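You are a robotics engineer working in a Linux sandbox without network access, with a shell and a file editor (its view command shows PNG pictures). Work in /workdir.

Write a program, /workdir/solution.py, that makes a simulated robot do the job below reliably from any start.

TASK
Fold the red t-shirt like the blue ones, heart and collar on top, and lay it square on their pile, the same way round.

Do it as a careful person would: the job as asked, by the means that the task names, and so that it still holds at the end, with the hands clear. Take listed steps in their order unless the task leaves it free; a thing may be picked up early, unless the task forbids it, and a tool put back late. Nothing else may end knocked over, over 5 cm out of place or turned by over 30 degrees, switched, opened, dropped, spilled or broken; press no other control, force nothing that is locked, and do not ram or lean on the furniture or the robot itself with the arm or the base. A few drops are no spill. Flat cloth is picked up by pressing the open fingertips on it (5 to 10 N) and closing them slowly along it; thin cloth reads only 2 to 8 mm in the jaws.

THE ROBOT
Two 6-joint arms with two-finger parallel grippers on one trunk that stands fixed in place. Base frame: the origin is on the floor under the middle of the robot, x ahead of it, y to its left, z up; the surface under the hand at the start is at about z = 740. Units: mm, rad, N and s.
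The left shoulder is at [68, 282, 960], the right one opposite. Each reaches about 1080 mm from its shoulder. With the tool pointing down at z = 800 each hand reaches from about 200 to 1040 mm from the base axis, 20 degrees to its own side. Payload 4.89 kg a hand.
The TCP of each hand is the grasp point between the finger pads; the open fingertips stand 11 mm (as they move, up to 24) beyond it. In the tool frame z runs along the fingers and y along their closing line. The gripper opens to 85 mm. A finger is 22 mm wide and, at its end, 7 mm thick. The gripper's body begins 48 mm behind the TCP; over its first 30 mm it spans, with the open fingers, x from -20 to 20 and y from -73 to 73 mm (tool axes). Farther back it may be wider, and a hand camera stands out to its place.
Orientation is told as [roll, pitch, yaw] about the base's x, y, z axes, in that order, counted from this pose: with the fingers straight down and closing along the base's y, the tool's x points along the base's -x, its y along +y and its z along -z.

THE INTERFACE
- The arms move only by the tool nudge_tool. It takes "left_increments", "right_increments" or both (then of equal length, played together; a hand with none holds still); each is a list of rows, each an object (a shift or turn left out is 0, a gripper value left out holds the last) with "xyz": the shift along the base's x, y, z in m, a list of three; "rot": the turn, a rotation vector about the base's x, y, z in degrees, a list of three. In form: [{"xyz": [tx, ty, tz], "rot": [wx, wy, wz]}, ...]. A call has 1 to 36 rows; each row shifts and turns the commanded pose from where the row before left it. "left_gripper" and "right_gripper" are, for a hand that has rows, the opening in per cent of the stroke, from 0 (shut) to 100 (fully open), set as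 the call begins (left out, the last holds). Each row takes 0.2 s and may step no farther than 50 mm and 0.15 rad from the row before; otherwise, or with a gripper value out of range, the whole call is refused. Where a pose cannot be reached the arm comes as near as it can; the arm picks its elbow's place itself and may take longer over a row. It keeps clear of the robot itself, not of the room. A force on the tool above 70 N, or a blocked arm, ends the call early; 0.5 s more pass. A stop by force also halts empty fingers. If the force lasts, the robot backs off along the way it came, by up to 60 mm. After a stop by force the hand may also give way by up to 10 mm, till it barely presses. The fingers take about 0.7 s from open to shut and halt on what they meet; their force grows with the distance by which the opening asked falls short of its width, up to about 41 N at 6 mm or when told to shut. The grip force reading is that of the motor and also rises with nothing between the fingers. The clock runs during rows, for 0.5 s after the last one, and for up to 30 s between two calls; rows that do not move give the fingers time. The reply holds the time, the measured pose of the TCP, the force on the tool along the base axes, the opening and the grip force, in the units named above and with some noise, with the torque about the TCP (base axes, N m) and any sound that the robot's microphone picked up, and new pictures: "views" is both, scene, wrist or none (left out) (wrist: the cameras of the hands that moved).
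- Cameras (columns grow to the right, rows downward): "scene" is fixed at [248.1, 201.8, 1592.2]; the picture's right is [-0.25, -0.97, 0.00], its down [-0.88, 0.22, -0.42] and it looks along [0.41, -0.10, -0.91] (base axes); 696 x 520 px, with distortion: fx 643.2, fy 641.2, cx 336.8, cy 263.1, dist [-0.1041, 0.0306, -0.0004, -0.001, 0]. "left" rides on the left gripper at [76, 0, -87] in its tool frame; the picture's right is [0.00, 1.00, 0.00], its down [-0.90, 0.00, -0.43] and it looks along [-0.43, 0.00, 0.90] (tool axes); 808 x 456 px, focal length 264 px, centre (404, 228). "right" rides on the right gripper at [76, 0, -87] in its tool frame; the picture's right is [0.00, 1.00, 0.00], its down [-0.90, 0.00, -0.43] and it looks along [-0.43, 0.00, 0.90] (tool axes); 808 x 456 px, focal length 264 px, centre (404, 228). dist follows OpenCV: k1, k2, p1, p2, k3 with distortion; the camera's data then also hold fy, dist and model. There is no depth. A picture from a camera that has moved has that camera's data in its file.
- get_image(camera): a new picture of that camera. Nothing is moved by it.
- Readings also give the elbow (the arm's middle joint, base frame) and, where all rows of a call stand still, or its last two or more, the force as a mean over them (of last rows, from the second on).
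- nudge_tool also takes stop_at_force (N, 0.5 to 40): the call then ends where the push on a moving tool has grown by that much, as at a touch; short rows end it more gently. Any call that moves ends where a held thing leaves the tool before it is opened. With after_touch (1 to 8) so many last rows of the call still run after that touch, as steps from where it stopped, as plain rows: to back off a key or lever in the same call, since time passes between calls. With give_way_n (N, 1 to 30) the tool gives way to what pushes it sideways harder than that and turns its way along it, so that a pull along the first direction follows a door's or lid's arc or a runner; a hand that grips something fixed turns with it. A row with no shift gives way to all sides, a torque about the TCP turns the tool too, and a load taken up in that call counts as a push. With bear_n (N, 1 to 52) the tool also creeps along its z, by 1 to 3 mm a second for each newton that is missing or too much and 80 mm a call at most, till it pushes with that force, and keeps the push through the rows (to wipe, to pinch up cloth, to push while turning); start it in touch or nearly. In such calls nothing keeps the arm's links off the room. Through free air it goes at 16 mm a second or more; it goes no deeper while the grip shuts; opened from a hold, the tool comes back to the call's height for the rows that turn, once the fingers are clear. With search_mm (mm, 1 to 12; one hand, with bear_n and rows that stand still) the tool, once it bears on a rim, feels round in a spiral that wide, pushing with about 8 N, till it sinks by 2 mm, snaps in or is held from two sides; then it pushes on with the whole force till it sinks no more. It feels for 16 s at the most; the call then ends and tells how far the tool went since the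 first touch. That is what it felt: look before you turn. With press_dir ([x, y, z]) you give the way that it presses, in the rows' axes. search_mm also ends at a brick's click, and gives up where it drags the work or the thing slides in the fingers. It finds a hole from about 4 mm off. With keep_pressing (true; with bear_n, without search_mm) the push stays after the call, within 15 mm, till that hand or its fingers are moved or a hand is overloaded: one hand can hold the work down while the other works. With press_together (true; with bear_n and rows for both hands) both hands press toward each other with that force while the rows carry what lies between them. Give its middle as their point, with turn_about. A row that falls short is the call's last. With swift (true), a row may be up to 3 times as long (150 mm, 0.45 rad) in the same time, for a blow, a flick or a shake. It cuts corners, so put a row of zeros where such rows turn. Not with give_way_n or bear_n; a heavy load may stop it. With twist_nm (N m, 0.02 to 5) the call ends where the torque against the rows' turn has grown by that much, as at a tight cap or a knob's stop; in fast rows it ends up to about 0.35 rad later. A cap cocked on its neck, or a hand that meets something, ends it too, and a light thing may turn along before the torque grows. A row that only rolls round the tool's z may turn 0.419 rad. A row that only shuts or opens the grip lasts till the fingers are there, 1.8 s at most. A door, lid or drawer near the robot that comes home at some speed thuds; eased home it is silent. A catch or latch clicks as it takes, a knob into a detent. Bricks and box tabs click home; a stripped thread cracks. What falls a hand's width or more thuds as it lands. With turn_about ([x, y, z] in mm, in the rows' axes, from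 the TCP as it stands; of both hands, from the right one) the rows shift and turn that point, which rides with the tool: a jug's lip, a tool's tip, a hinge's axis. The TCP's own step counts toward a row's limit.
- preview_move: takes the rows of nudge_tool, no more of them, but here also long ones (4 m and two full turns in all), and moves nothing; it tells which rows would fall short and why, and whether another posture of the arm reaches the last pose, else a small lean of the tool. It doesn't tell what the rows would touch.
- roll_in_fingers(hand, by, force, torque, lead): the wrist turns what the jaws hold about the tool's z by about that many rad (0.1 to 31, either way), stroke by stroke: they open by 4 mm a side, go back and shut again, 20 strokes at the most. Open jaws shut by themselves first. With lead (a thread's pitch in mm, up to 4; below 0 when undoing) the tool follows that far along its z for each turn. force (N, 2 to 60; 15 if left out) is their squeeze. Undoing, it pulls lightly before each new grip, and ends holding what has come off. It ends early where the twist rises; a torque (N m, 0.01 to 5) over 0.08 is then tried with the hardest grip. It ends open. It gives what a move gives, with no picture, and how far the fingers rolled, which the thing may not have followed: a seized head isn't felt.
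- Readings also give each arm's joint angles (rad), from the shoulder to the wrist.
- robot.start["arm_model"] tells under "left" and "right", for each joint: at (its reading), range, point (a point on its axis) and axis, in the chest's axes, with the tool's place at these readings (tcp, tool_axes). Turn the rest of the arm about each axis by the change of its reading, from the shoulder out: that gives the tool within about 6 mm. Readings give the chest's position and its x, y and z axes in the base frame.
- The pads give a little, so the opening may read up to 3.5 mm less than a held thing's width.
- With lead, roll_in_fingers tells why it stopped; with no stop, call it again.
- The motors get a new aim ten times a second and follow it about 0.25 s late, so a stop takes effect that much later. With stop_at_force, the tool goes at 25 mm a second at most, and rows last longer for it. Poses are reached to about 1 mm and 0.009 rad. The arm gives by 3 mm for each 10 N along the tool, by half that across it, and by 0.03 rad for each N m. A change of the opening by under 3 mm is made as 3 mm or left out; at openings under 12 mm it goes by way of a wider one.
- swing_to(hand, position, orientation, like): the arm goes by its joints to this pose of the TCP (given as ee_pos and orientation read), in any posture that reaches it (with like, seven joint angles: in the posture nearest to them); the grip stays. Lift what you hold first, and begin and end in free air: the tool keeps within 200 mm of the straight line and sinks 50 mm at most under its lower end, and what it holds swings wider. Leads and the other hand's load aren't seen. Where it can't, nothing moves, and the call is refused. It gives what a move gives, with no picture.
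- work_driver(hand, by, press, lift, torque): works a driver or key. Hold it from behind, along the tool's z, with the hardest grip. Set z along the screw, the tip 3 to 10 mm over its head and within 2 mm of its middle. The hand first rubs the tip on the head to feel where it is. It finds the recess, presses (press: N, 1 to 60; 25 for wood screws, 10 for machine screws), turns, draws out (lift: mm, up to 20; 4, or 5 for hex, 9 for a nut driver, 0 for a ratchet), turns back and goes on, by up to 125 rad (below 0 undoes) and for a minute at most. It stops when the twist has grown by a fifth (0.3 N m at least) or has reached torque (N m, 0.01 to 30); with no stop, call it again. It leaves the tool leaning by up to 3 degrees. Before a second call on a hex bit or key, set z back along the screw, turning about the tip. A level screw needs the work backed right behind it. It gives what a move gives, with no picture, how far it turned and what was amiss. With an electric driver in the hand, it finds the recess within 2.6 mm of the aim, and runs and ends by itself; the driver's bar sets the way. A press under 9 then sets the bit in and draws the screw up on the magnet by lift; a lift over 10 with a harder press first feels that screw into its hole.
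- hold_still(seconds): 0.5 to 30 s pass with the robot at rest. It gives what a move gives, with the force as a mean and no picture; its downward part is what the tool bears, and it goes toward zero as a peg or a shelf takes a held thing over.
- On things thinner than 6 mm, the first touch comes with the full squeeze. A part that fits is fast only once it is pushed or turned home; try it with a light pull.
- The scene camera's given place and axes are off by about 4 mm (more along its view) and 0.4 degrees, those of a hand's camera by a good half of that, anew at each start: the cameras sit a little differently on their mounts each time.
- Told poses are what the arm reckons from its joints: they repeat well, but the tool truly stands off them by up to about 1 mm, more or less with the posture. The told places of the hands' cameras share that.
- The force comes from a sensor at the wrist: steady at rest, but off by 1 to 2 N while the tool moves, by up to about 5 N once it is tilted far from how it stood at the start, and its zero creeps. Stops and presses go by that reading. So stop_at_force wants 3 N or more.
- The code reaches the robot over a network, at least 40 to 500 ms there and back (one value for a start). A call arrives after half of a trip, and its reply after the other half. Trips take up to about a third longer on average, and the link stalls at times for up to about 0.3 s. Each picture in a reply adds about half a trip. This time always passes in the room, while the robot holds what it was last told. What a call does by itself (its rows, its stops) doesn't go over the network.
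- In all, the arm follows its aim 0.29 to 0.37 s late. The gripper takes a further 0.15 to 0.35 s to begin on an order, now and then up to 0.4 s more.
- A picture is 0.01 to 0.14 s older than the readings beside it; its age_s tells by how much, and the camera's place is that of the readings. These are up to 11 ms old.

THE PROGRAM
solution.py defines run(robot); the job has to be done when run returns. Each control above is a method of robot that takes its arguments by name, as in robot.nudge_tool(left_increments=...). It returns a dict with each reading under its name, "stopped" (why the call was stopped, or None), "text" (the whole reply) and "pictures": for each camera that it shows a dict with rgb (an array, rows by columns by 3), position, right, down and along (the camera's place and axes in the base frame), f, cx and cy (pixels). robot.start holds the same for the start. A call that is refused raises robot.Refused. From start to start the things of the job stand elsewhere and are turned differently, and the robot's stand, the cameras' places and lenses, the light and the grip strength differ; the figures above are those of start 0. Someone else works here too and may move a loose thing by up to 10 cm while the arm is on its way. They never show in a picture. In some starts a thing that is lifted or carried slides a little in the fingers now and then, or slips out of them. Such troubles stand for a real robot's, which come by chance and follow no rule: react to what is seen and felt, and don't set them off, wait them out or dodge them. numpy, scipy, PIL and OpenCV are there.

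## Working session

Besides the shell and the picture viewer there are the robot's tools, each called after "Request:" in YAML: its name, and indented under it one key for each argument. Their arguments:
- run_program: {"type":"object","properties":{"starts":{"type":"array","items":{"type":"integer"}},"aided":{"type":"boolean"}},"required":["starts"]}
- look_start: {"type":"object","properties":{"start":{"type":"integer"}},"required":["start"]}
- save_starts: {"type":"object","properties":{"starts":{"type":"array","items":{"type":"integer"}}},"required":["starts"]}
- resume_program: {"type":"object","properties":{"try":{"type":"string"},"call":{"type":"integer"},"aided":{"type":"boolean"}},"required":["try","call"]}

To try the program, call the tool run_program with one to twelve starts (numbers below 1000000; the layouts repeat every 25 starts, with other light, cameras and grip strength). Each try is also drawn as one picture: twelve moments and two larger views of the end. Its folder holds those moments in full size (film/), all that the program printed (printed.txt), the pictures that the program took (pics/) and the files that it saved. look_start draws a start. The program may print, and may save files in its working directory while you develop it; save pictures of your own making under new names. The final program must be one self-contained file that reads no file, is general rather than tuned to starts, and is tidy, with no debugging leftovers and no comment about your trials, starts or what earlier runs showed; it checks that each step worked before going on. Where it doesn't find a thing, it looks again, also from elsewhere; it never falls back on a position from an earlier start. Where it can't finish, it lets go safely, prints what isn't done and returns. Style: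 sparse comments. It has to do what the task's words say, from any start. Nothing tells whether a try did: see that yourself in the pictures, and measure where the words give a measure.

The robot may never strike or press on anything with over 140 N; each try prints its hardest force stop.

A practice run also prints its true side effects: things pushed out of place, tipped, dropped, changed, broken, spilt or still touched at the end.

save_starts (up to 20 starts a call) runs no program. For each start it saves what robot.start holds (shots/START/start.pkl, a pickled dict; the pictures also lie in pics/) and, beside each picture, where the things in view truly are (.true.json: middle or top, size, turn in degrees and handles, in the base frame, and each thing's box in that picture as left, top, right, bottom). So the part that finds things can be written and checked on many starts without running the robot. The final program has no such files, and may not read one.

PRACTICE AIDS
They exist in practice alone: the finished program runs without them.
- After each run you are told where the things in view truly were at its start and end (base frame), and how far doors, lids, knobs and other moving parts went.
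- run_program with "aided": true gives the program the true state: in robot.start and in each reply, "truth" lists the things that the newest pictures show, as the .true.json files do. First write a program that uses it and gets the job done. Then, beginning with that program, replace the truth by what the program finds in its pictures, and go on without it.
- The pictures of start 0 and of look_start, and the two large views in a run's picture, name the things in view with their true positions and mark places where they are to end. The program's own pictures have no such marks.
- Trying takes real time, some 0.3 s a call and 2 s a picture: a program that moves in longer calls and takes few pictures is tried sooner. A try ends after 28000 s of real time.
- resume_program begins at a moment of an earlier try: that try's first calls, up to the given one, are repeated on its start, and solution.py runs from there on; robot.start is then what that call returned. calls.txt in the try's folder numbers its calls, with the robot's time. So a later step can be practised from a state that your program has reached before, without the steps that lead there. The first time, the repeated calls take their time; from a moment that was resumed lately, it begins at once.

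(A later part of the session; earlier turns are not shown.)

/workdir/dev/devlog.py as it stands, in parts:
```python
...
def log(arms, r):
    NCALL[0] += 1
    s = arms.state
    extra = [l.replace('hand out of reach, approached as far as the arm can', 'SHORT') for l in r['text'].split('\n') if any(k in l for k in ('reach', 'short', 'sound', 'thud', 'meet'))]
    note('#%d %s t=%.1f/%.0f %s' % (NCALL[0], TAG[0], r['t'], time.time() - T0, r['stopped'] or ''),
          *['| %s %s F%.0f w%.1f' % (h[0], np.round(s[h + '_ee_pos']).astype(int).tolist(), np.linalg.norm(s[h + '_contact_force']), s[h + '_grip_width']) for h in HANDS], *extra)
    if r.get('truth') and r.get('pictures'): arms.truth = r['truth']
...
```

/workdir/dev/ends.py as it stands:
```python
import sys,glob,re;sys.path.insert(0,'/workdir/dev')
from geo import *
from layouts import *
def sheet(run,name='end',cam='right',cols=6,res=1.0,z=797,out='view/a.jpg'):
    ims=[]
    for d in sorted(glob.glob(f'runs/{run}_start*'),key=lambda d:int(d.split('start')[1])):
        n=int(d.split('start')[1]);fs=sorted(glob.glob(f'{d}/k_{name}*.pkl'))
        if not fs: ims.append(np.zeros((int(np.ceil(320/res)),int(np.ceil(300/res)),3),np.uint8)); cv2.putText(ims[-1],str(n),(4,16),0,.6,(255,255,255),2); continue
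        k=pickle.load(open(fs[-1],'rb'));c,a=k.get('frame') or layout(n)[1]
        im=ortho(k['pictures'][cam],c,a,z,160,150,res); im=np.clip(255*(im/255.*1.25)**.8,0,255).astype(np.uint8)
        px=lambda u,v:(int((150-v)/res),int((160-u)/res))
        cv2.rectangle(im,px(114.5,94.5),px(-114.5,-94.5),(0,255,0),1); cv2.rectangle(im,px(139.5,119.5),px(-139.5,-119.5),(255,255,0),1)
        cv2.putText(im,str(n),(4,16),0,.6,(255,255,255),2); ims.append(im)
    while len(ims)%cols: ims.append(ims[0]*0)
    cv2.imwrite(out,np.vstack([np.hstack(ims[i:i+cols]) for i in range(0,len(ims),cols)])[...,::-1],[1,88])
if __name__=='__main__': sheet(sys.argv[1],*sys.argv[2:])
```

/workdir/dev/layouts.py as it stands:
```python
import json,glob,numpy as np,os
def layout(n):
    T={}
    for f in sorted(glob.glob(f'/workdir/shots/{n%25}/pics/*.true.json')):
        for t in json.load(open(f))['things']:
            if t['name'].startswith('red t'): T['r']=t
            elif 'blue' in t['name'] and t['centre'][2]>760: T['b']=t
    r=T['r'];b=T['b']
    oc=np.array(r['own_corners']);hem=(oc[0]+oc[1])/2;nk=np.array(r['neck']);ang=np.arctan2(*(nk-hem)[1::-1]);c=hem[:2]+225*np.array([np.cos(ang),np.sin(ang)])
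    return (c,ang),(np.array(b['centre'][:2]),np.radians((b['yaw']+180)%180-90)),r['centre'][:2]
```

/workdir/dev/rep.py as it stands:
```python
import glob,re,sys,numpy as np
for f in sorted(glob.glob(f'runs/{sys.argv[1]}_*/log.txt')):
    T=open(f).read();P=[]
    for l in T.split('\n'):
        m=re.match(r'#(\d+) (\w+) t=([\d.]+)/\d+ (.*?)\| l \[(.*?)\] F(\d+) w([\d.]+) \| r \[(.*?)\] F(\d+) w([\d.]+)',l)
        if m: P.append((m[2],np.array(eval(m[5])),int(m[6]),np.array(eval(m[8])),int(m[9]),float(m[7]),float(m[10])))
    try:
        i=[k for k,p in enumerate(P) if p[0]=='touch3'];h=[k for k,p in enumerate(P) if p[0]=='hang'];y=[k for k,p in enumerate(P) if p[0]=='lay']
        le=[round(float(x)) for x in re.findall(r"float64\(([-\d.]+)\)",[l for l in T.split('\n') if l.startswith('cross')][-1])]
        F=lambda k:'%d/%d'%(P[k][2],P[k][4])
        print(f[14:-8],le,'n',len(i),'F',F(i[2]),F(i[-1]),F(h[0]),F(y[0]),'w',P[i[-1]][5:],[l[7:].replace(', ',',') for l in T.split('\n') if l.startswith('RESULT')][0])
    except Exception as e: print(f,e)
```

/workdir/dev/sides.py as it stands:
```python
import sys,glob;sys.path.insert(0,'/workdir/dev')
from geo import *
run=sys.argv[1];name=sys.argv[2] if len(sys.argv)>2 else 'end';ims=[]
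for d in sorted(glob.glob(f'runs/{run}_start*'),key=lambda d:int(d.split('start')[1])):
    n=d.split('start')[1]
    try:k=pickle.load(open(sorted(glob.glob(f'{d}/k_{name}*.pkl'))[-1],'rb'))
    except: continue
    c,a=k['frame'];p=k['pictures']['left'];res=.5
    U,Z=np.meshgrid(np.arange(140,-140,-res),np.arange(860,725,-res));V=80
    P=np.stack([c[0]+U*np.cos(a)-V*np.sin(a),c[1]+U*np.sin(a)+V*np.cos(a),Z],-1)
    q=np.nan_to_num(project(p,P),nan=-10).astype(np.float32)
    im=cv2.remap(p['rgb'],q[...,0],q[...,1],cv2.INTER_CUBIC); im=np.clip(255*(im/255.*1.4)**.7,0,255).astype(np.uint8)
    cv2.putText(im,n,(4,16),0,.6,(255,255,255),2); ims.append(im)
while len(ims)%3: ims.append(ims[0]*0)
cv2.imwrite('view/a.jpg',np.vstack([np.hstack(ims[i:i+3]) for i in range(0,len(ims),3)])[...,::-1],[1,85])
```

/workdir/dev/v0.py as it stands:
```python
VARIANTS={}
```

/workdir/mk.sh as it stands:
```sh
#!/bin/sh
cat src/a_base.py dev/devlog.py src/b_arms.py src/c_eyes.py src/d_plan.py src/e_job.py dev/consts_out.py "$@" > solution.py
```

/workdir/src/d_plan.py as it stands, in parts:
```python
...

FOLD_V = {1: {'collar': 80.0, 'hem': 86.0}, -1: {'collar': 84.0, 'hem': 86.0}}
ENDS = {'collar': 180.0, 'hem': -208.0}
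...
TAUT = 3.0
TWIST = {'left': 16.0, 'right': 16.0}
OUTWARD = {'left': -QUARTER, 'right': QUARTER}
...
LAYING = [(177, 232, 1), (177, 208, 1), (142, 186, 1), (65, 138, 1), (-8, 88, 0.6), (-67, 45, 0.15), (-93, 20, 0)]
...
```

View /workdir/view/b.jpg

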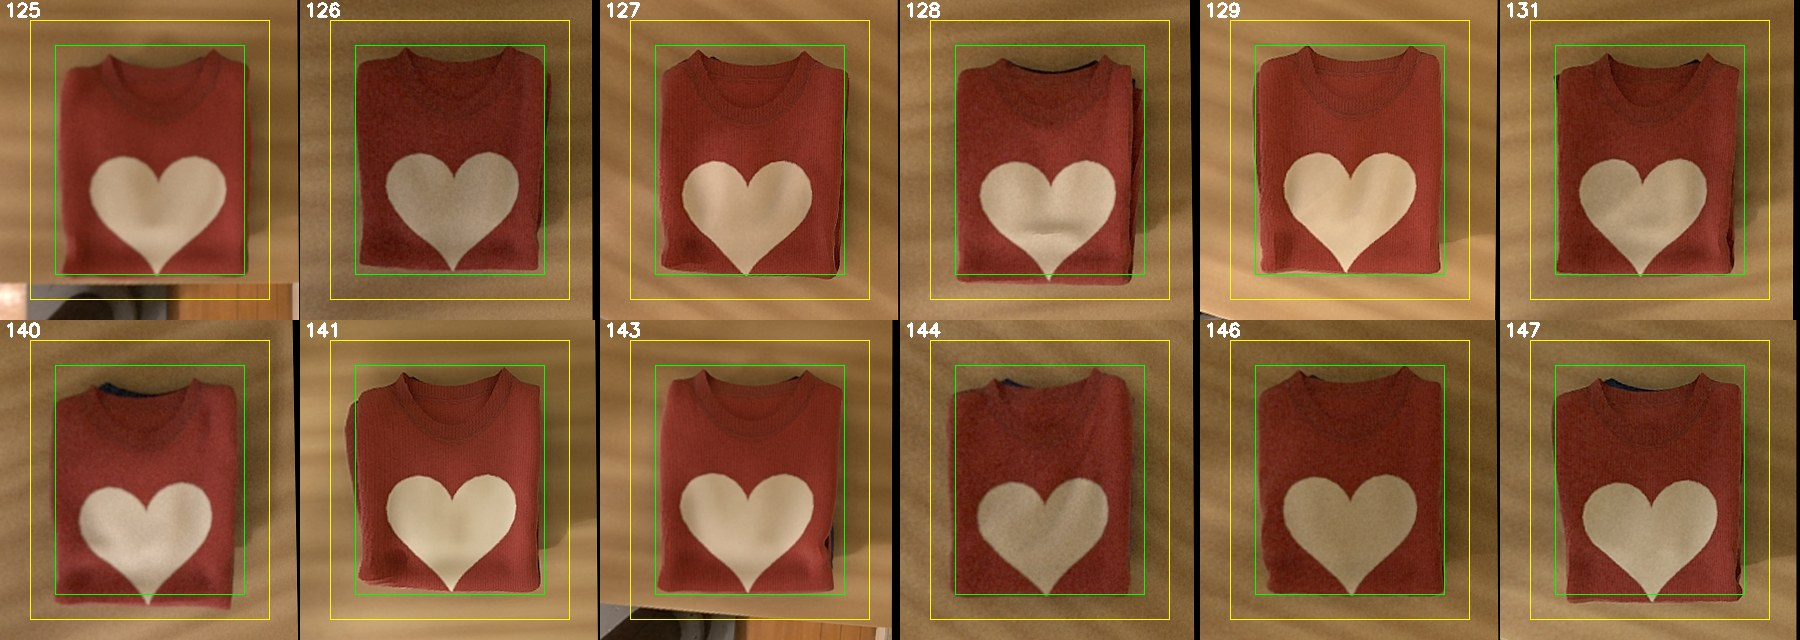

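View /workdir/view/a.jpg

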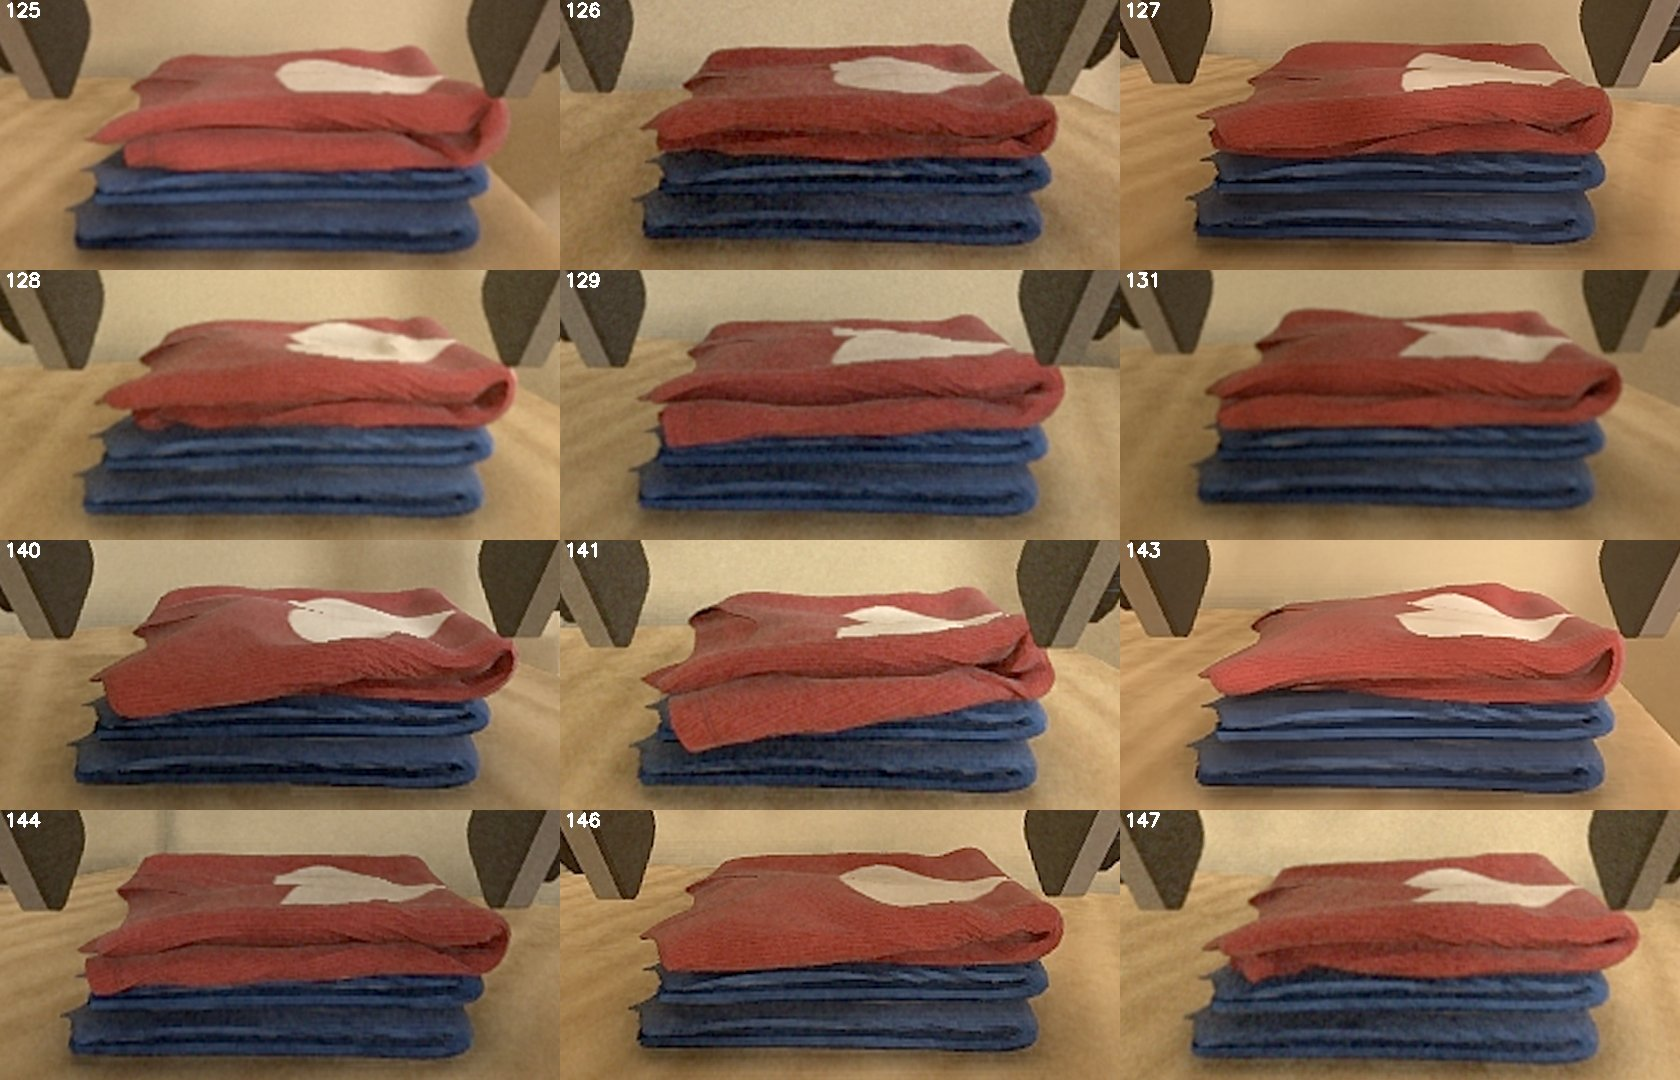

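```bash
cd /workdir && cp -r src dev/src_016 && sed -i "s/{'collar': 80.0, 'hem': 86.0}/{'collar': 79.0, 'hem': 83.0}/; s/TWIST = {'left': 16.0, 'right': 16.0}/TWIST = {'left': 19.0, 'right': 16.0}/" src/d_plan.py && ./mk.sh dev/e8.py dev/v0.py && timeout 500 python dev/fake.py 3 6 9 10 11 13 15 16 24 | cut -c1-200
```

```text
3 (618, -9) at -1.0 deg (557, -456) at -9.0 deg {} wall -169 over q6 -106 cam (59, 'touch3') T 75 cpu 1  {left: (26.0), right: (13.0)} 
6 (682, 101) at 7.0 deg (658, -320) at -13.0 deg {} wall -190 lay q6 87 cam (59, 'touch3') T 73 cpu 1  {left: (26.0), right: (13.0)} 
9 (660, 64) at 4.1 deg (679, -471) at 25.0 deg {} wall -123 lay q6 -139 cam (59, 'touch3') T 75 cpu 1  {left: (26.0), right: (13.0)} 
10 (644, 22) at 8.1 deg (540, -465) at -10.0 deg {} wall -168 over q6 -107 cam (59, 'touch3') T 76 cpu 1  {left: (26.0), right: (13.0)} 
11 (667, 63) at 2.4 deg (645, -564) at 18.0 deg {} wall -170 push q6 -142 cam (59, 'touch3') T 97 cpu 1  {left: (26.0), right: (13.0)} shift [0.0, 60.0] 
13 (679, 66) at 19.2 deg (718, -439) at -28.0 deg {} wall -164 push q6 -92 cam (59, 'touch3') T 105 cpu 2  {left: (26.0), right: (13.0)} shift [-140.0, 0.0] 
15 (585, -21) at 9.7 deg (562, -406) at -23.0 deg {} wall -190 over q6 -89 cam (59, 'touch3') T 74 cpu 1  {left: (26.0), right: (13.0)} 
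16 (621, -27) at 4.4 deg (577, -437) at -5.0 deg {} wall -165 over q6 -107 cam (59, 'touch3') T 74 cpu 1  {left: (26.0), right: (13.0)} 
24 (658, 39) at 6.3 deg (706, -418) at -24.0 deg {} wall -169 lay q6 87 cam (59, 'touch3') T 102 cpu 2  {left: (26.0), right: (13.0)} shift [-110.0, 0.0] 
```

Request:
run_program:
  starts: [153,154,156,159,160,161,163,165,166,169,172,174]
  aided: true

```text
start 153: the program ran to its end; ended at 119 s after 45 calls; force stops 0; side effects: none; picture: runs/017_start153/film.png
truly, at the start (base frame, mm): red t-shirt middle [624.0, -9.0, 742.0], its own corners (two of the hem, then the upper outer ends) [[396.0, 161.0, 742.0], [390.0, -172.0, 742.0], [734.0, -263.0, 743.0], [743.0, 241.0, 743.0]], the middle of its top edge [827.0, -13.0, 742.0], 100% lying open; folded blue t-shirt middle [557.0, -456.0, 771.0], turned -99.0 degrees; folded blue t-shirt middle [566.0, -460.0, 750.0], turned -101.0 degrees
truly, at the end (base frame, mm): red t-shirt middle [546.0, -448.0, 796.0], its own corners (two of the hem, then the upper outer ends) [[657.0, -425.0, 787.0], [629.0, -477.0, 790.0], [581.0, -397.0, 796.0], [590.0, -470.0, 798.0]], the middle of its top edge [651.0, -465.0, 783.0], 26% lying open; folded blue t-shirt middle [557.0, -456.0, 771.0], turned -99.0 degrees; folded blue t-shirt middle [566.0, -460.0, 750.0], turned -101.0 degrees
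The shirt is folded and lies on the pile.

start 154: the program ran to its end; ended at 101 s after 44 calls; force stops 0; side effects: none; picture: runs/017_start154/film.png
truly, at the start (base frame, mm): red t-shirt middle [647.0, 22.0, 742.0], its own corners (two of the hem, then the upper outer ends) [[368.0, 80.0, 742.0], [502.0, -224.0, 742.0], [853.0, -163.0, 743.0], [650.0, 299.0, 743.0]], the middle of its top edge [832.0, 103.0, 742.0], 100% lying open; folded blue t-shirt middle [553.0, -452.0, 771.0], turned -73.0 degrees; folded blue t-shirt middle [562.0, -441.0, 750.0], turned -76.0 degrees
truly, at the end (base frame, mm): red t-shirt middle [533.0, -454.0, 797.0], its own corners (two of the hem, then the upper outer ends) [[619.0, -419.0, 787.0], [639.0, -461.0, 791.0], [545.0, -379.0, 801.0], [555.0, -429.0, 806.0]], the middle of its top edge [639.0, -422.0, 783.0], 26% lying open; folded blue t-shirt middle [553.0, -452.0, 771.0], turned -73.0 degrees; folded blue t-shirt middle [562.0, -441.0, 750.0], turned -76.0 degrees
The shirt is folded and lies on the pile.

start 156: the program ran to its end; ended at 114 s after 45 calls; force stops 0; side effects: none; picture: runs/017_start156/film.png
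truly, at the start (base frame, mm): red t-shirt middle [688.0, 82.0, 742.0], its own corners (two of the hem, then the upper outer ends) [[438.0, 219.0, 742.0], [479.0, -112.0, 742.0], [833.0, -155.0, 743.0], [771.0, 346.0, 743.0]], the middle of its top edge [889.0, 106.0, 742.0], 100% lying open; folded blue t-shirt middle [658.0, -320.0, 771.0], turned -103.0 degrees; folded blue t-shirt middle [668.0, -321.0, 750.0], turned -106.0 degrees
truly, at the end (base frame, mm): red t-shirt middle [649.0, -311.0, 794.0], its own corners (two of the hem, then the upper outer ends) [[761.0, -286.0, 788.0], [741.0, -367.0, 790.0], [694.0, -263.0, 796.0], [697.0, -332.0, 788.0]], the middle of its top edge [754.0, -338.0, 787.0], 27% lying open; folded blue t-shirt middle [658.0, -320.0, 771.0], turned -103.0 degrees; folded blue t-shirt middle [668.0, -321.0, 750.0], turned -106.0 degrees
The shirt is folded and lies on the pile.

start 159: the program ran to its end; ended at 109 s after 44 calls; force stops 0; side effects: none; picture: runs/017_start159/film.png
truly, at the start (base frame, mm): red t-shirt middle [666.0, -76.0, 742.0], its own corners (two of the hem, then the upper outer ends) [[424.0, 74.0, 742.0], [447.0, -258.0, 742.0], [798.0, -319.0, 743.0], [763.0, 184.0, 743.0]], the middle of its top edge [868.0, -61.0, 742.0], 100% lying open; folded blue t-shirt middle [679.0, -471.0, 771.0], turned -65.0 degrees; folded blue t-shirt middle [687.0, -465.0, 750.0], turned -68.0 degrees
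truly, at the end (base frame, mm): red t-shirt middle [665.0, -474.0, 795.0], its own corners (two of the hem, then the upper outer ends) [[746.0, -410.0, 789.0], [773.0, -463.0, 788.0], [672.0, -411.0, 803.0], [698.0, -432.0, 792.0]], the middle of its top edge [766.0, -429.0, 786.0], 27% lying open; folded blue t-shirt middle [679.0, -471.0, 771.0], turned -65.0 degrees; folded blue t-shirt middle [687.0, -465.0, 750.0], turned -68.0 degrees
The shirt is folded and lies on the pile.

start 160: the program ran to its end; ended at 116 s after 44 calls; force stops 0; side effects: none; picture: runs/017_start160/film.png
truly, at the start (base frame, mm): red t-shirt middle [651.0, 3.0, 742.0], its own corners (two of the hem, then the upper outer ends) [[398.0, 135.0, 742.0], [445.0, -195.0, 742.0], [800.0, -231.0, 743.0], [729.0, 269.0, 743.0]], the middle of its top edge [852.0, 31.0, 742.0], 100% lying open; folded blue t-shirt middle [540.0, -465.0, 771.0], turned -100.0 degrees; folded blue t-shirt middle [550.0, -468.0, 750.0], turned -103.0 degrees
truly, at the end (base frame, mm): red t-shirt middle [532.0, -459.0, 795.0], its own corners (two of the hem, then the upper outer ends) [[644.0, -428.0, 787.0], [626.0, -518.0, 789.0], [581.0, -413.0, 797.0], [584.0, -477.0, 791.0]], the middle of its top edge [636.0, -482.0, 787.0], 27% lying open; folded blue t-shirt middle [540.0, -465.0, 771.0], turned -100.0 degrees; folded blue t-shirt middle [550.0, -468.0, 750.0], turned -103.0 degrees
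The shirt is folded and lies on the pile.

start 161: the program ran to its end; ended at 133 s after 56 calls; force stops 0; side effects: none; picture: runs/017_start161/film.png
truly, at the start (base frame, mm): red t-shirt middle [673.0, -36.0, 742.0], its own corners (two of the hem, then the upper outer ends) [[434.0, 120.0, 742.0], [449.0, -213.0, 742.0], [799.0, -283.0, 743.0], [777.0, 221.0, 743.0]], the middle of its top edge [876.0, -28.0, 742.0], 100% lying open; folded blue t-shirt middle [646.0, -564.0, 771.0], turned -72.0 degrees; folded blue t-shirt middle [655.0, -554.0, 750.0], turned -74.0 degrees
truly, at the end (base frame, mm): red t-shirt middle [628.0, -560.0, 795.0], its own corners (two of the hem, then the upper outer ends) [[710.0, -505.0, 789.0], [735.0, -558.0, 790.0], [650.0, -493.0, 804.0], [666.0, -530.0, 793.0]], the middle of its top edge [730.0, -526.0, 783.0], 26% lying open; folded blue t-shirt middle [640.0, -553.0, 771.0], turned -69.0 degrees; folded blue t-shirt middle [651.0, -552.0, 750.0], turned -71.0 degrees
The shirt is folded and lies on the pile.

start 163: the program ran to its end; ended at 159 s after 57 calls; force stops 0; side effects: none; picture: runs/017_start163/film.png
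truly, at the start (base frame, mm): red t-shirt middle [686.0, 30.0, 742.0], its own corners (two of the hem, then the upper outer ends) [[412.0, 111.0, 742.0], [522.0, -203.0, 742.0], [877.0, -171.0, 743.0], [711.0, 306.0, 743.0]], the middle of its top edge [877.0, 97.0, 742.0], 100% lying open; folded blue t-shirt middle [718.0, -439.0, 771.0], turned -118.0 degrees
truly, at the end (base frame, mm): red t-shirt middle [701.0, -423.0, 794.0], its own corners (two of the hem, then the upper outer ends) [[828.0, -394.0, 790.0], [779.0, -504.0, 789.0], [762.0, -403.0, 797.0], [752.0, -414.0, 786.0]], the middle of its top edge [800.0, -472.0, 786.0], 29% lying open; folded blue t-shirt middle [708.0, -430.0, 771.0], turned -115.0 degrees; folded blue t-shirt middle [715.0, -426.0, 750.0], turned -118.0 degrees
The shirt is folded and lies on the pile.

start 165: the program ran to its end; ended at 100 s after 45 calls; force stops 0; side effects: none; picture: runs/017_start165/film.png
truly, at the start (base frame, mm): red t-shirt middle [591.0, -20.0, 742.0], its own corners (two of the hem, then the upper outer ends) [[335.0, 105.0, 742.0], [391.0, -223.0, 742.0], [747.0, -249.0, 743.0], [661.0, 248.0, 743.0]], the middle of its top edge [791.0, 15.0, 742.0], 100% lying open; folded blue t-shirt middle [562.0, -406.0, 771.0], turned -113.0 degrees; folded blue t-shirt middle [571.0, -402.0, 750.0], turned -115.0 degrees
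truly, at the end (base frame, mm): red t-shirt middle [551.0, -399.0, 795.0], its own corners (two of the hem, then the upper outer ends) [[682.0, -381.0, 791.0], [629.0, -459.0, 790.0], [613.0, -371.0, 796.0], [588.0, -414.0, 792.0]], the middle of its top edge [645.0, -450.0, 783.0], 27% lying open; folded blue t-shirt middle [562.0, -406.0, 771.0], turned -113.0 degrees; folded blue t-shirt middle [571.0, -402.0, 750.0], turned -115.0 degrees
The shirt is folded and lies on the pile.

start 166: the program ran to its end; ended at 117 s after 44 calls; force stops 0; side effects: none; picture: runs/017_start166/film.png
truly, at the start (base frame, mm): red t-shirt middle [628.0, -27.0, 742.0], its own corners (two of the hem, then the upper outer ends) [[384.0, 122.0, 742.0], [410.0, -210.0, 742.0], [762.0, -269.0, 743.0], [723.0, 234.0, 743.0]], the middle of its top edge [830.0, -11.0, 742.0], 100% lying open; folded blue t-shirt middle [577.0, -437.0, 771.0], turned -95.0 degrees; folded blue t-shirt middle [587.0, -438.0, 750.0], turned -98.0 degrees
truly, at the end (base frame, mm): red t-shirt middle [565.0, -434.0, 797.0], its own corners (two of the hem, then the upper outer ends) [[674.0, -373.0, 792.0], [666.0, -482.0, 792.0], [615.0, -393.0, 809.0], [621.0, -432.0, 788.0]], the middle of its top edge [671.0, -462.0, 786.0], 28% lying open; folded blue t-shirt middle [577.0, -437.0, 771.0], turned -95.0 degrees; folded blue t-shirt middle [587.0, -438.0, 750.0], turned -98.0 degrees
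The shirt is folded and lies on the pile.

start 169: the program ran to its end; ended at 122 s after 45 calls; force stops 0; side effects: none; picture: runs/017_start169/film.png
truly, at the start (base frame, mm): red t-shirt middle [690.0, 20.0, 742.0], its own corners (two of the hem, then the upper outer ends) [[462.0, 191.0, 742.0], [455.0, -142.0, 742.0], [800.0, -235.0, 743.0], [810.0, 270.0, 743.0]], the middle of its top edge [893.0, 16.0, 742.0], 100% lying open; folded blue t-shirt middle [655.0, -389.0, 771.0], turned -57.0 degrees; folded blue t-shirt middle [660.0, -384.0, 750.0], turned -60.0 degrees
truly, at the end (base frame, mm): red t-shirt middle [638.0, -395.0, 796.0], its own corners (two of the hem, then the upper outer ends) [[701.0, -313.0, 786.0], [745.0, -374.0, 787.0], [648.0, -335.0, 807.0], [654.0, -332.0, 796.0]], the middle of its top edge [733.0, -338.0, 783.0], 28% lying open; folded blue t-shirt middle [655.0, -389.0, 771.0], turned -57.0 degrees; folded blue t-shirt middle [660.0, -384.0, 750.0], turned -60.0 degrees
The shirt is folded and lies on the pile.

start 172: the program ran to its end; ended at 102 s after 44 calls; force stops 0; side effects: none; picture: runs/017_start172/film.png
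truly, at the start (base frame, mm): red t-shirt middle [659.0, -37.0, 742.0], its own corners (two of the hem, then the upper outer ends) [[441.0, 147.0, 742.0], [415.0, -185.0, 742.0], [754.0, -298.0, 743.0], [793.0, 205.0, 743.0]], the middle of its top edge [861.0, -53.0, 742.0], 100% lying open; folded blue t-shirt middle [556.0, -442.0, 771.0], turned -74.0 degrees; folded blue t-shirt middle [566.0, -430.0, 750.0], turned -76.0 degrees
truly, at the end (base frame, mm): red t-shirt middle [543.0, -442.0, 796.0], its own corners (two of the hem, then the upper outer ends) [[627.0, -372.0, 786.0], [664.0, -466.0, 790.0], [564.0, -377.0, 801.0], [573.0, -442.0, 805.0]], the middle of its top edge [647.0, -413.0, 787.0], 27% lying open; folded blue t-shirt middle [556.0, -442.0, 771.0], turned -74.0 degrees; folded blue t-shirt middle [566.0, -430.0, 750.0], turned -76.0 degrees
The shirt is folded and lies on the pile.

start 174: the program ran to its end; ended at 139 s after 56 calls; force stops 0; side effects: none; picture: runs/017_start174/film.png
truly, at the start (base frame, mm): red t-shirt middle [664.0, -20.0, 742.0], its own corners (two of the hem, then the upper outer ends) [[416.0, 120.0, 742.0], [452.0, -211.0, 742.0], [805.0, -259.0, 743.0], [751.0, 243.0, 743.0]], the middle of its top edge [866.0, 2.0, 742.0], 100% lying open; folded blue t-shirt middle [706.0, -418.0, 771.0], turned -114.0 degrees; folded blue t-shirt middle [715.0, -414.0, 750.0], turned -116.0 degrees
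truly, at the end (base frame, mm): red t-shirt middle [694.0, -409.0, 794.0], its own corners (two of the hem, then the upper outer ends) [[804.0, -407.0, 787.0], [770.0, -505.0, 791.0], [749.0, -376.0, 797.0], [754.0, -416.0, 792.0]], the middle of its top edge [796.0, -456.0, 784.0], 28% lying open; folded blue t-shirt middle [697.0, -412.0, 771.0], turned -112.0 degrees; folded blue t-shirt middle [705.0, -408.0, 750.0], turned -115.0 degrees
The shirt is folded and lies on the pile.
```

```bash
cd /workdir && python dev/rep.py 017; python dev/ends.py 017 final && cp view/a.jpg view/b.jpg && python dev/sides.py 017 final; grep -h packet runs/017_*/log.txt
```

```text
153 [86, -88, 26, 13] n 6 F 2/1 9/9 1/2 3/2 w (7.2, 7.2) 3 {} near [-106,-91] [-104,84] far [92,-79] [86,104] neck [94,6] hem [[94,46],[74,-9]] sleeves [[14,62],[35,-9]] top 818.0
154 [81, -81, 26, 13] n 5 F 2/1 10/9 2/1 4/2 w (6.8, 6.8) 4 {} near [-114,-77] [-112,86] far [90,-82] [92,84] neck [91,4] hem [[73,12],[80,-34]] sleeves [[14,72],[9,21]] top 819.0
156 [89, -87, 26, 13] n 6 F 1/1 9/8 0/1 3/3 w (6.5, 6.8) 6 {} near [-104,-88] [-105,83] far [92,-80] [88,101] neck [98,4] hem [[93,56],[91,-27]] sleeves [[22,64],[41,-3]] top 818.0
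159 [90, -85, 26, 13] n 5 F 2/1 11/8 2/1 2/1 w (7.2, 7.2) 9 {} near [-103,-90] [-107,87] far [94,-82] [84,94] neck [97,1] hem [[87,27],[89,-32]] sleeves [[19,57],[34,27]] top 817.0
160 [87, -85, 26, 13] n 5 F 0/1 11/8 2/1 3/1 w (6.5, 6.0) 10 {} near [-106,-77] [-109,81] far [91,-90] [84,105] neck [97,0] hem [[96,54],[94,-37]] sleeves [[31,58],[45,-4]] top 819.0
161 [87, -87, 26, 13] n 5 F 2/0 11/9 1/1 4/2 w (7.1, 6.8) 11 {} near [-111,-85] [-104,86] far [90,-90] [92,80] neck [94,-7] hem [[83,20],[87,-39]] sleeves [[31,52],[33,12]] top 816.0
163 [94, 25, 13] n 6 F 2/1 11/8 2/1 3/1 w (6.8, 6.5) 13 {} near [-99,-91] [-101,88] far [99,-87] [82,110] neck [101,1] hem [[94,83],[96,-37]] sleeves [[38,47],[33,33]] top 818.0
165 [87, -85, 26, 13] n 6 F 2/0 10/9 1/1 3/1 w (6.4, 6.8) 15 {} near [-112,-79] [-105,81] far [87,-96] [90,100] neck [94,-8] hem [[101,70],[82,-23]] sleeves [[33,52],[27,3]] top 819.0
166 [84, -89, 26, 13] n 5 F 2/1 9/9 2/1 1/2 w (7.6, 7.2) 16 {} near [-108,-85] [-107,79] far [79,-104] [92,90] neck [96,-17] hem [[91,72],[93,-37]] sleeves [[34,47],[43,9]] top 823.0
169 [90, -86, 26, 13] n 6 F 1/1 9/9 1/2 3/3 w (8.9, 6.3) 19 {} near [-114,-84] [-112,90] far [89,-87] [84,97] neck [93,0] hem [[80,39],[84,-36]] sleeves [[24,49],[30,48]] top 817.0
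172 [83, -88, 26, 13] n 5 F 1/0 11/9 2/1 3/1 w (6.7, 6.4) 22 {} near [-100,-87] [-113,82] far [92,-87] [86,100] neck [95,3] hem [[88,48],[97,-53]] sleeves [[26,60],[16,-5]] top 817.0
174 [93, -88, 23, 13] n 5 F 0/1 9/9 1/0 2/1 w (6.7, 6.4) 24 {} near [-99,-89] [-97,88] far [98,-96] [93,98] neck [108,-4] hem [[97,45],[103,-59]] sleeves [[35,53],[54,18]] top 818.0
packet [-4.42, 3.67] 1.85 [0.9, 1.0, 0.0]
packet [-9.73, 3.19] 0.49 [0.97, 1.0, 0.0]
packet [-5.44, 3.61] 0.2 [0.93, 0.98, 0.0]
packet [-5.93, 0.13] 0.67 [0.98, 1.0, 0.0]
packet [-4.7, 2.49] -1.88 [0.85, 0.99, 0.0]
packet [-7.13, -0.91] -0.94 [0.98, 1.0, 0.0]
packet [-8.57, 8.0] -2.43 [0.98, 1.0, 0.0]
packet [-6.71, -5.94] -0.05 [0.85, 1.0, 0.0]
packet [-11.5, -4.07] 0.53 [0.85, 1.0, 0.0]
packet [-6.26, -1.6] -4.09 [0.87, 0.99, 0.0]
packet [-6.54, -7.09] -4.49 [0.88, 1.0, 0.0]
packet [-8.1, -0.11] -0.68 [0.92, 1.0, 0.0]
packet [-7.71, 0.73] -0.23 [0.91, 1.0, 0.0]
packet [-3.02, -4.21] -3.09 [0.89, 1.0, 0.0]
packet [-6.66, -3.27] -3.77 [0.89, 1.0, 0.0]
```

View /workdir/view/b.jpg

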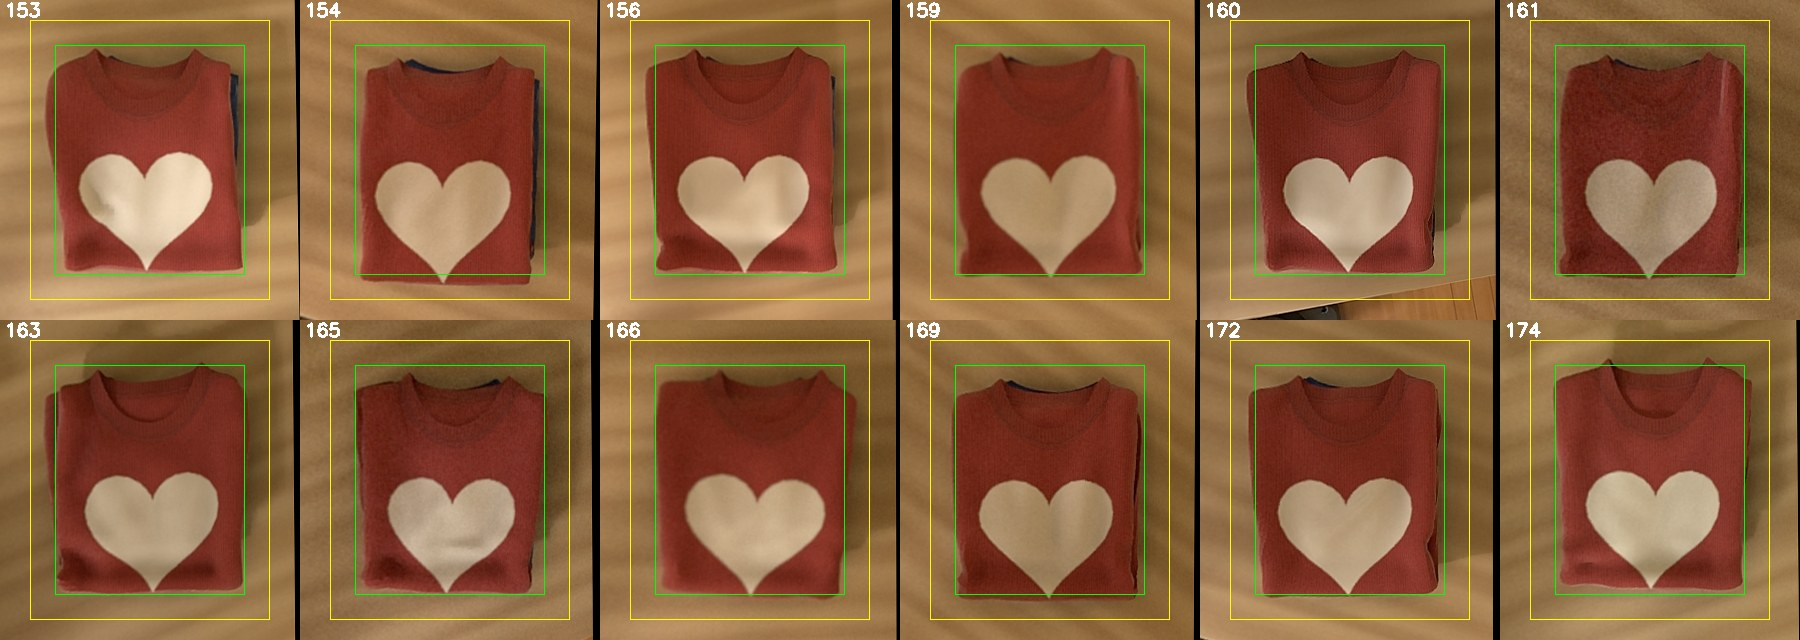

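View /workdir/view/a.jpg

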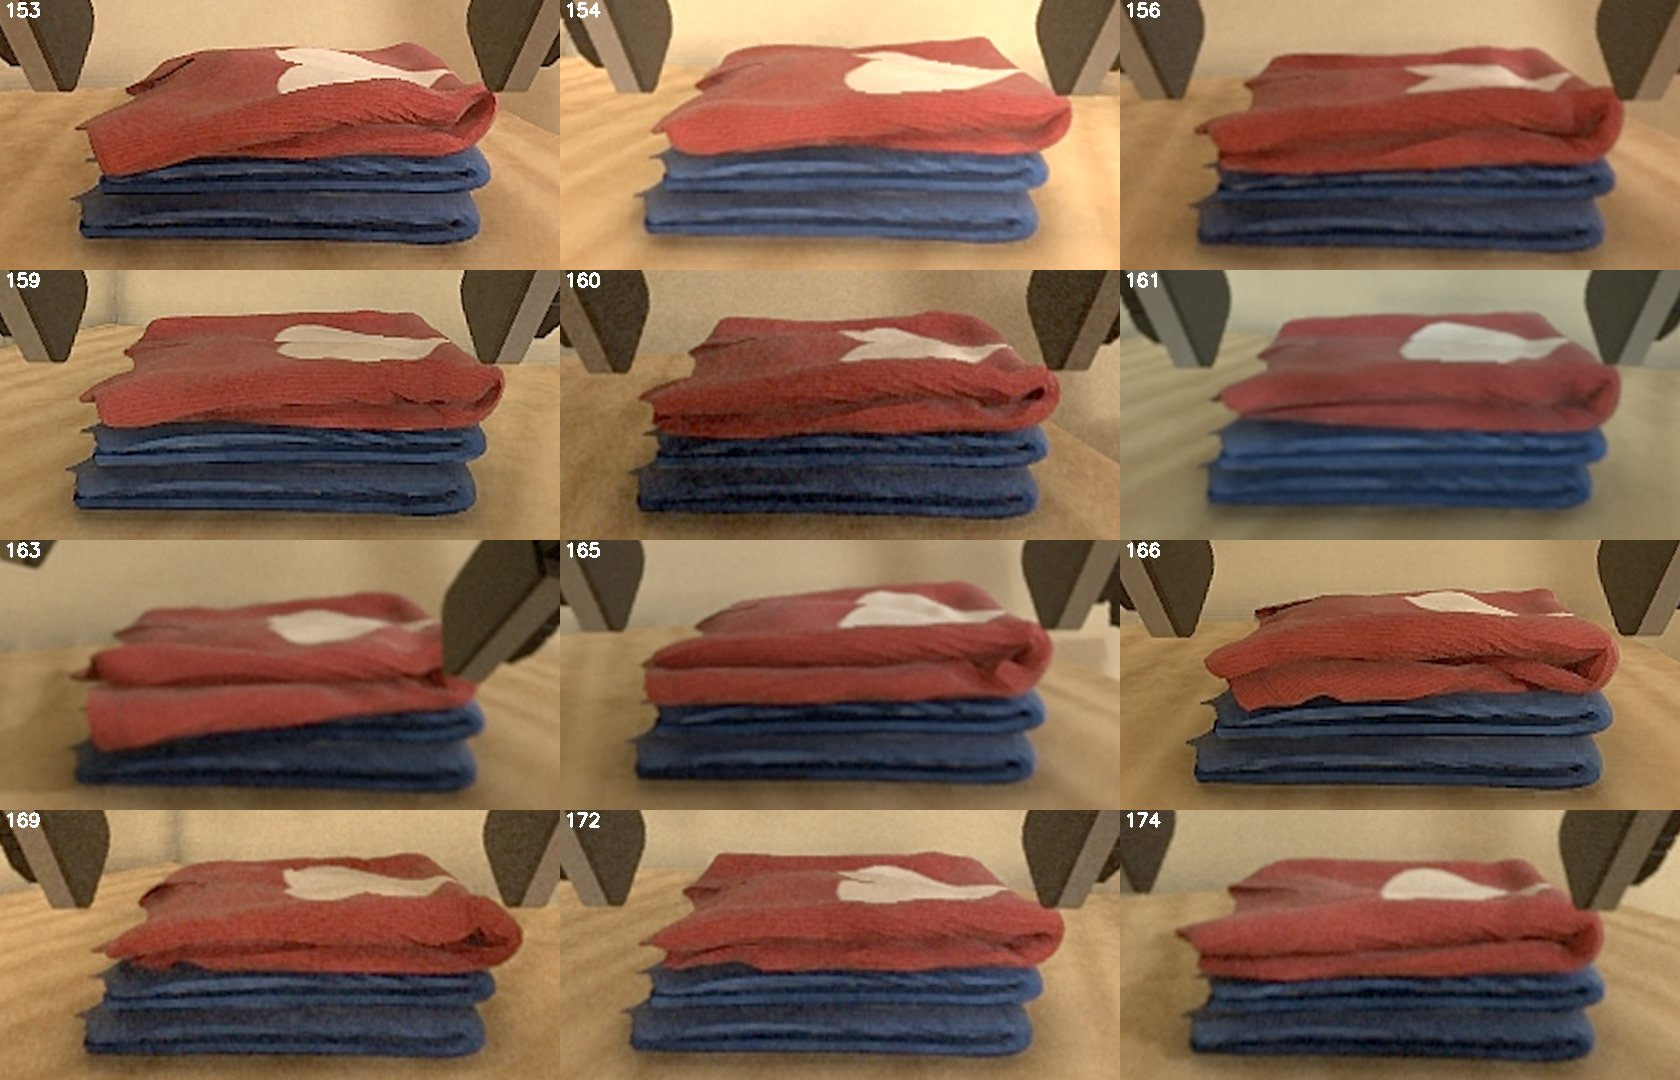

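```bash
cd /workdir && cp -r src dev/src_017 && cat > dev/v18.py <<'EOF'
VARIANTS={}
LAYING[:]=[(170,232,1),(160,182,1),(100,169,1),(35,146,1),(-22,100,0.7),(-68,48,0.2),(-93,20,0)]
EOF
cat > dev/v19.py <<'EOF'
VARIANTS={}
LAYING[:]=[(158,232,1),(158,208,1),(123,186,1),(52,138,1),(-12,88,0.6),(-68,45,0.15),(-93,20,0)]
EOF
cat > dev/cmp.py <<'EOF'
import glob,re,sys,numpy as np
for run in sys.argv[1:]:
    R=[]
    for f in sorted(glob.glob(f'runs/{run}_*/log.txt')):
        l=[l for l in open(f) if l.startswith('RESULT')]
        if not l: print(f,'no result');continue
        x=[float(t) for t in re.findall(r'-?\d+\.?\d*',l[0].split('near')[1])];R.append(x)
    R=np.array(R);print('run',run)
    for name,c in (('nearR',R[:,1]),('nearL',R[:,3]),('farR',R[:,5]),('farL',R[:,7]),('near u',(R[:,0]+R[:,2])/2),('neck u',R[:,8]),('neck v',R[:,9]),('hem u',np.minimum(R[:,10],R[:,12])),('hemL v',R[:,11]),('top',R[:,-1]-782)):
        print('  %-7s'%name,' '.join('%4.0f'%v for v in c),'| %.1f +- %.1f'%(c.mean(),c.std()))
EOF
./mk.sh dev/e8.py dev/v18.py && timeout 500 python dev/fake.py 3 13 15 | cut -c1-200
```

```text
3 (618, -9) at -1.0 deg (557, -456) at -9.0 deg {} wall -167 over q6 -107 cam (59, 'touch3') T 75 cpu 1  {left: (26.0), right: (13.0)} 
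13 (679, 66) at 19.2 deg (718, -439) at -28.0 deg {} wall -164 push q6 -92 cam (59, 'touch3') T 105 cpu 2  {left: (26.0), right: (13.0)} shift [-130.0, 0.0] 
15 (585, -21) at 9.7 deg (562, -406) at -23.0 deg {} wall -187 over q6 -89 cam (59, 'touch3') T 74 cpu 1  {left: (26.0), right: (13.0)} 
```

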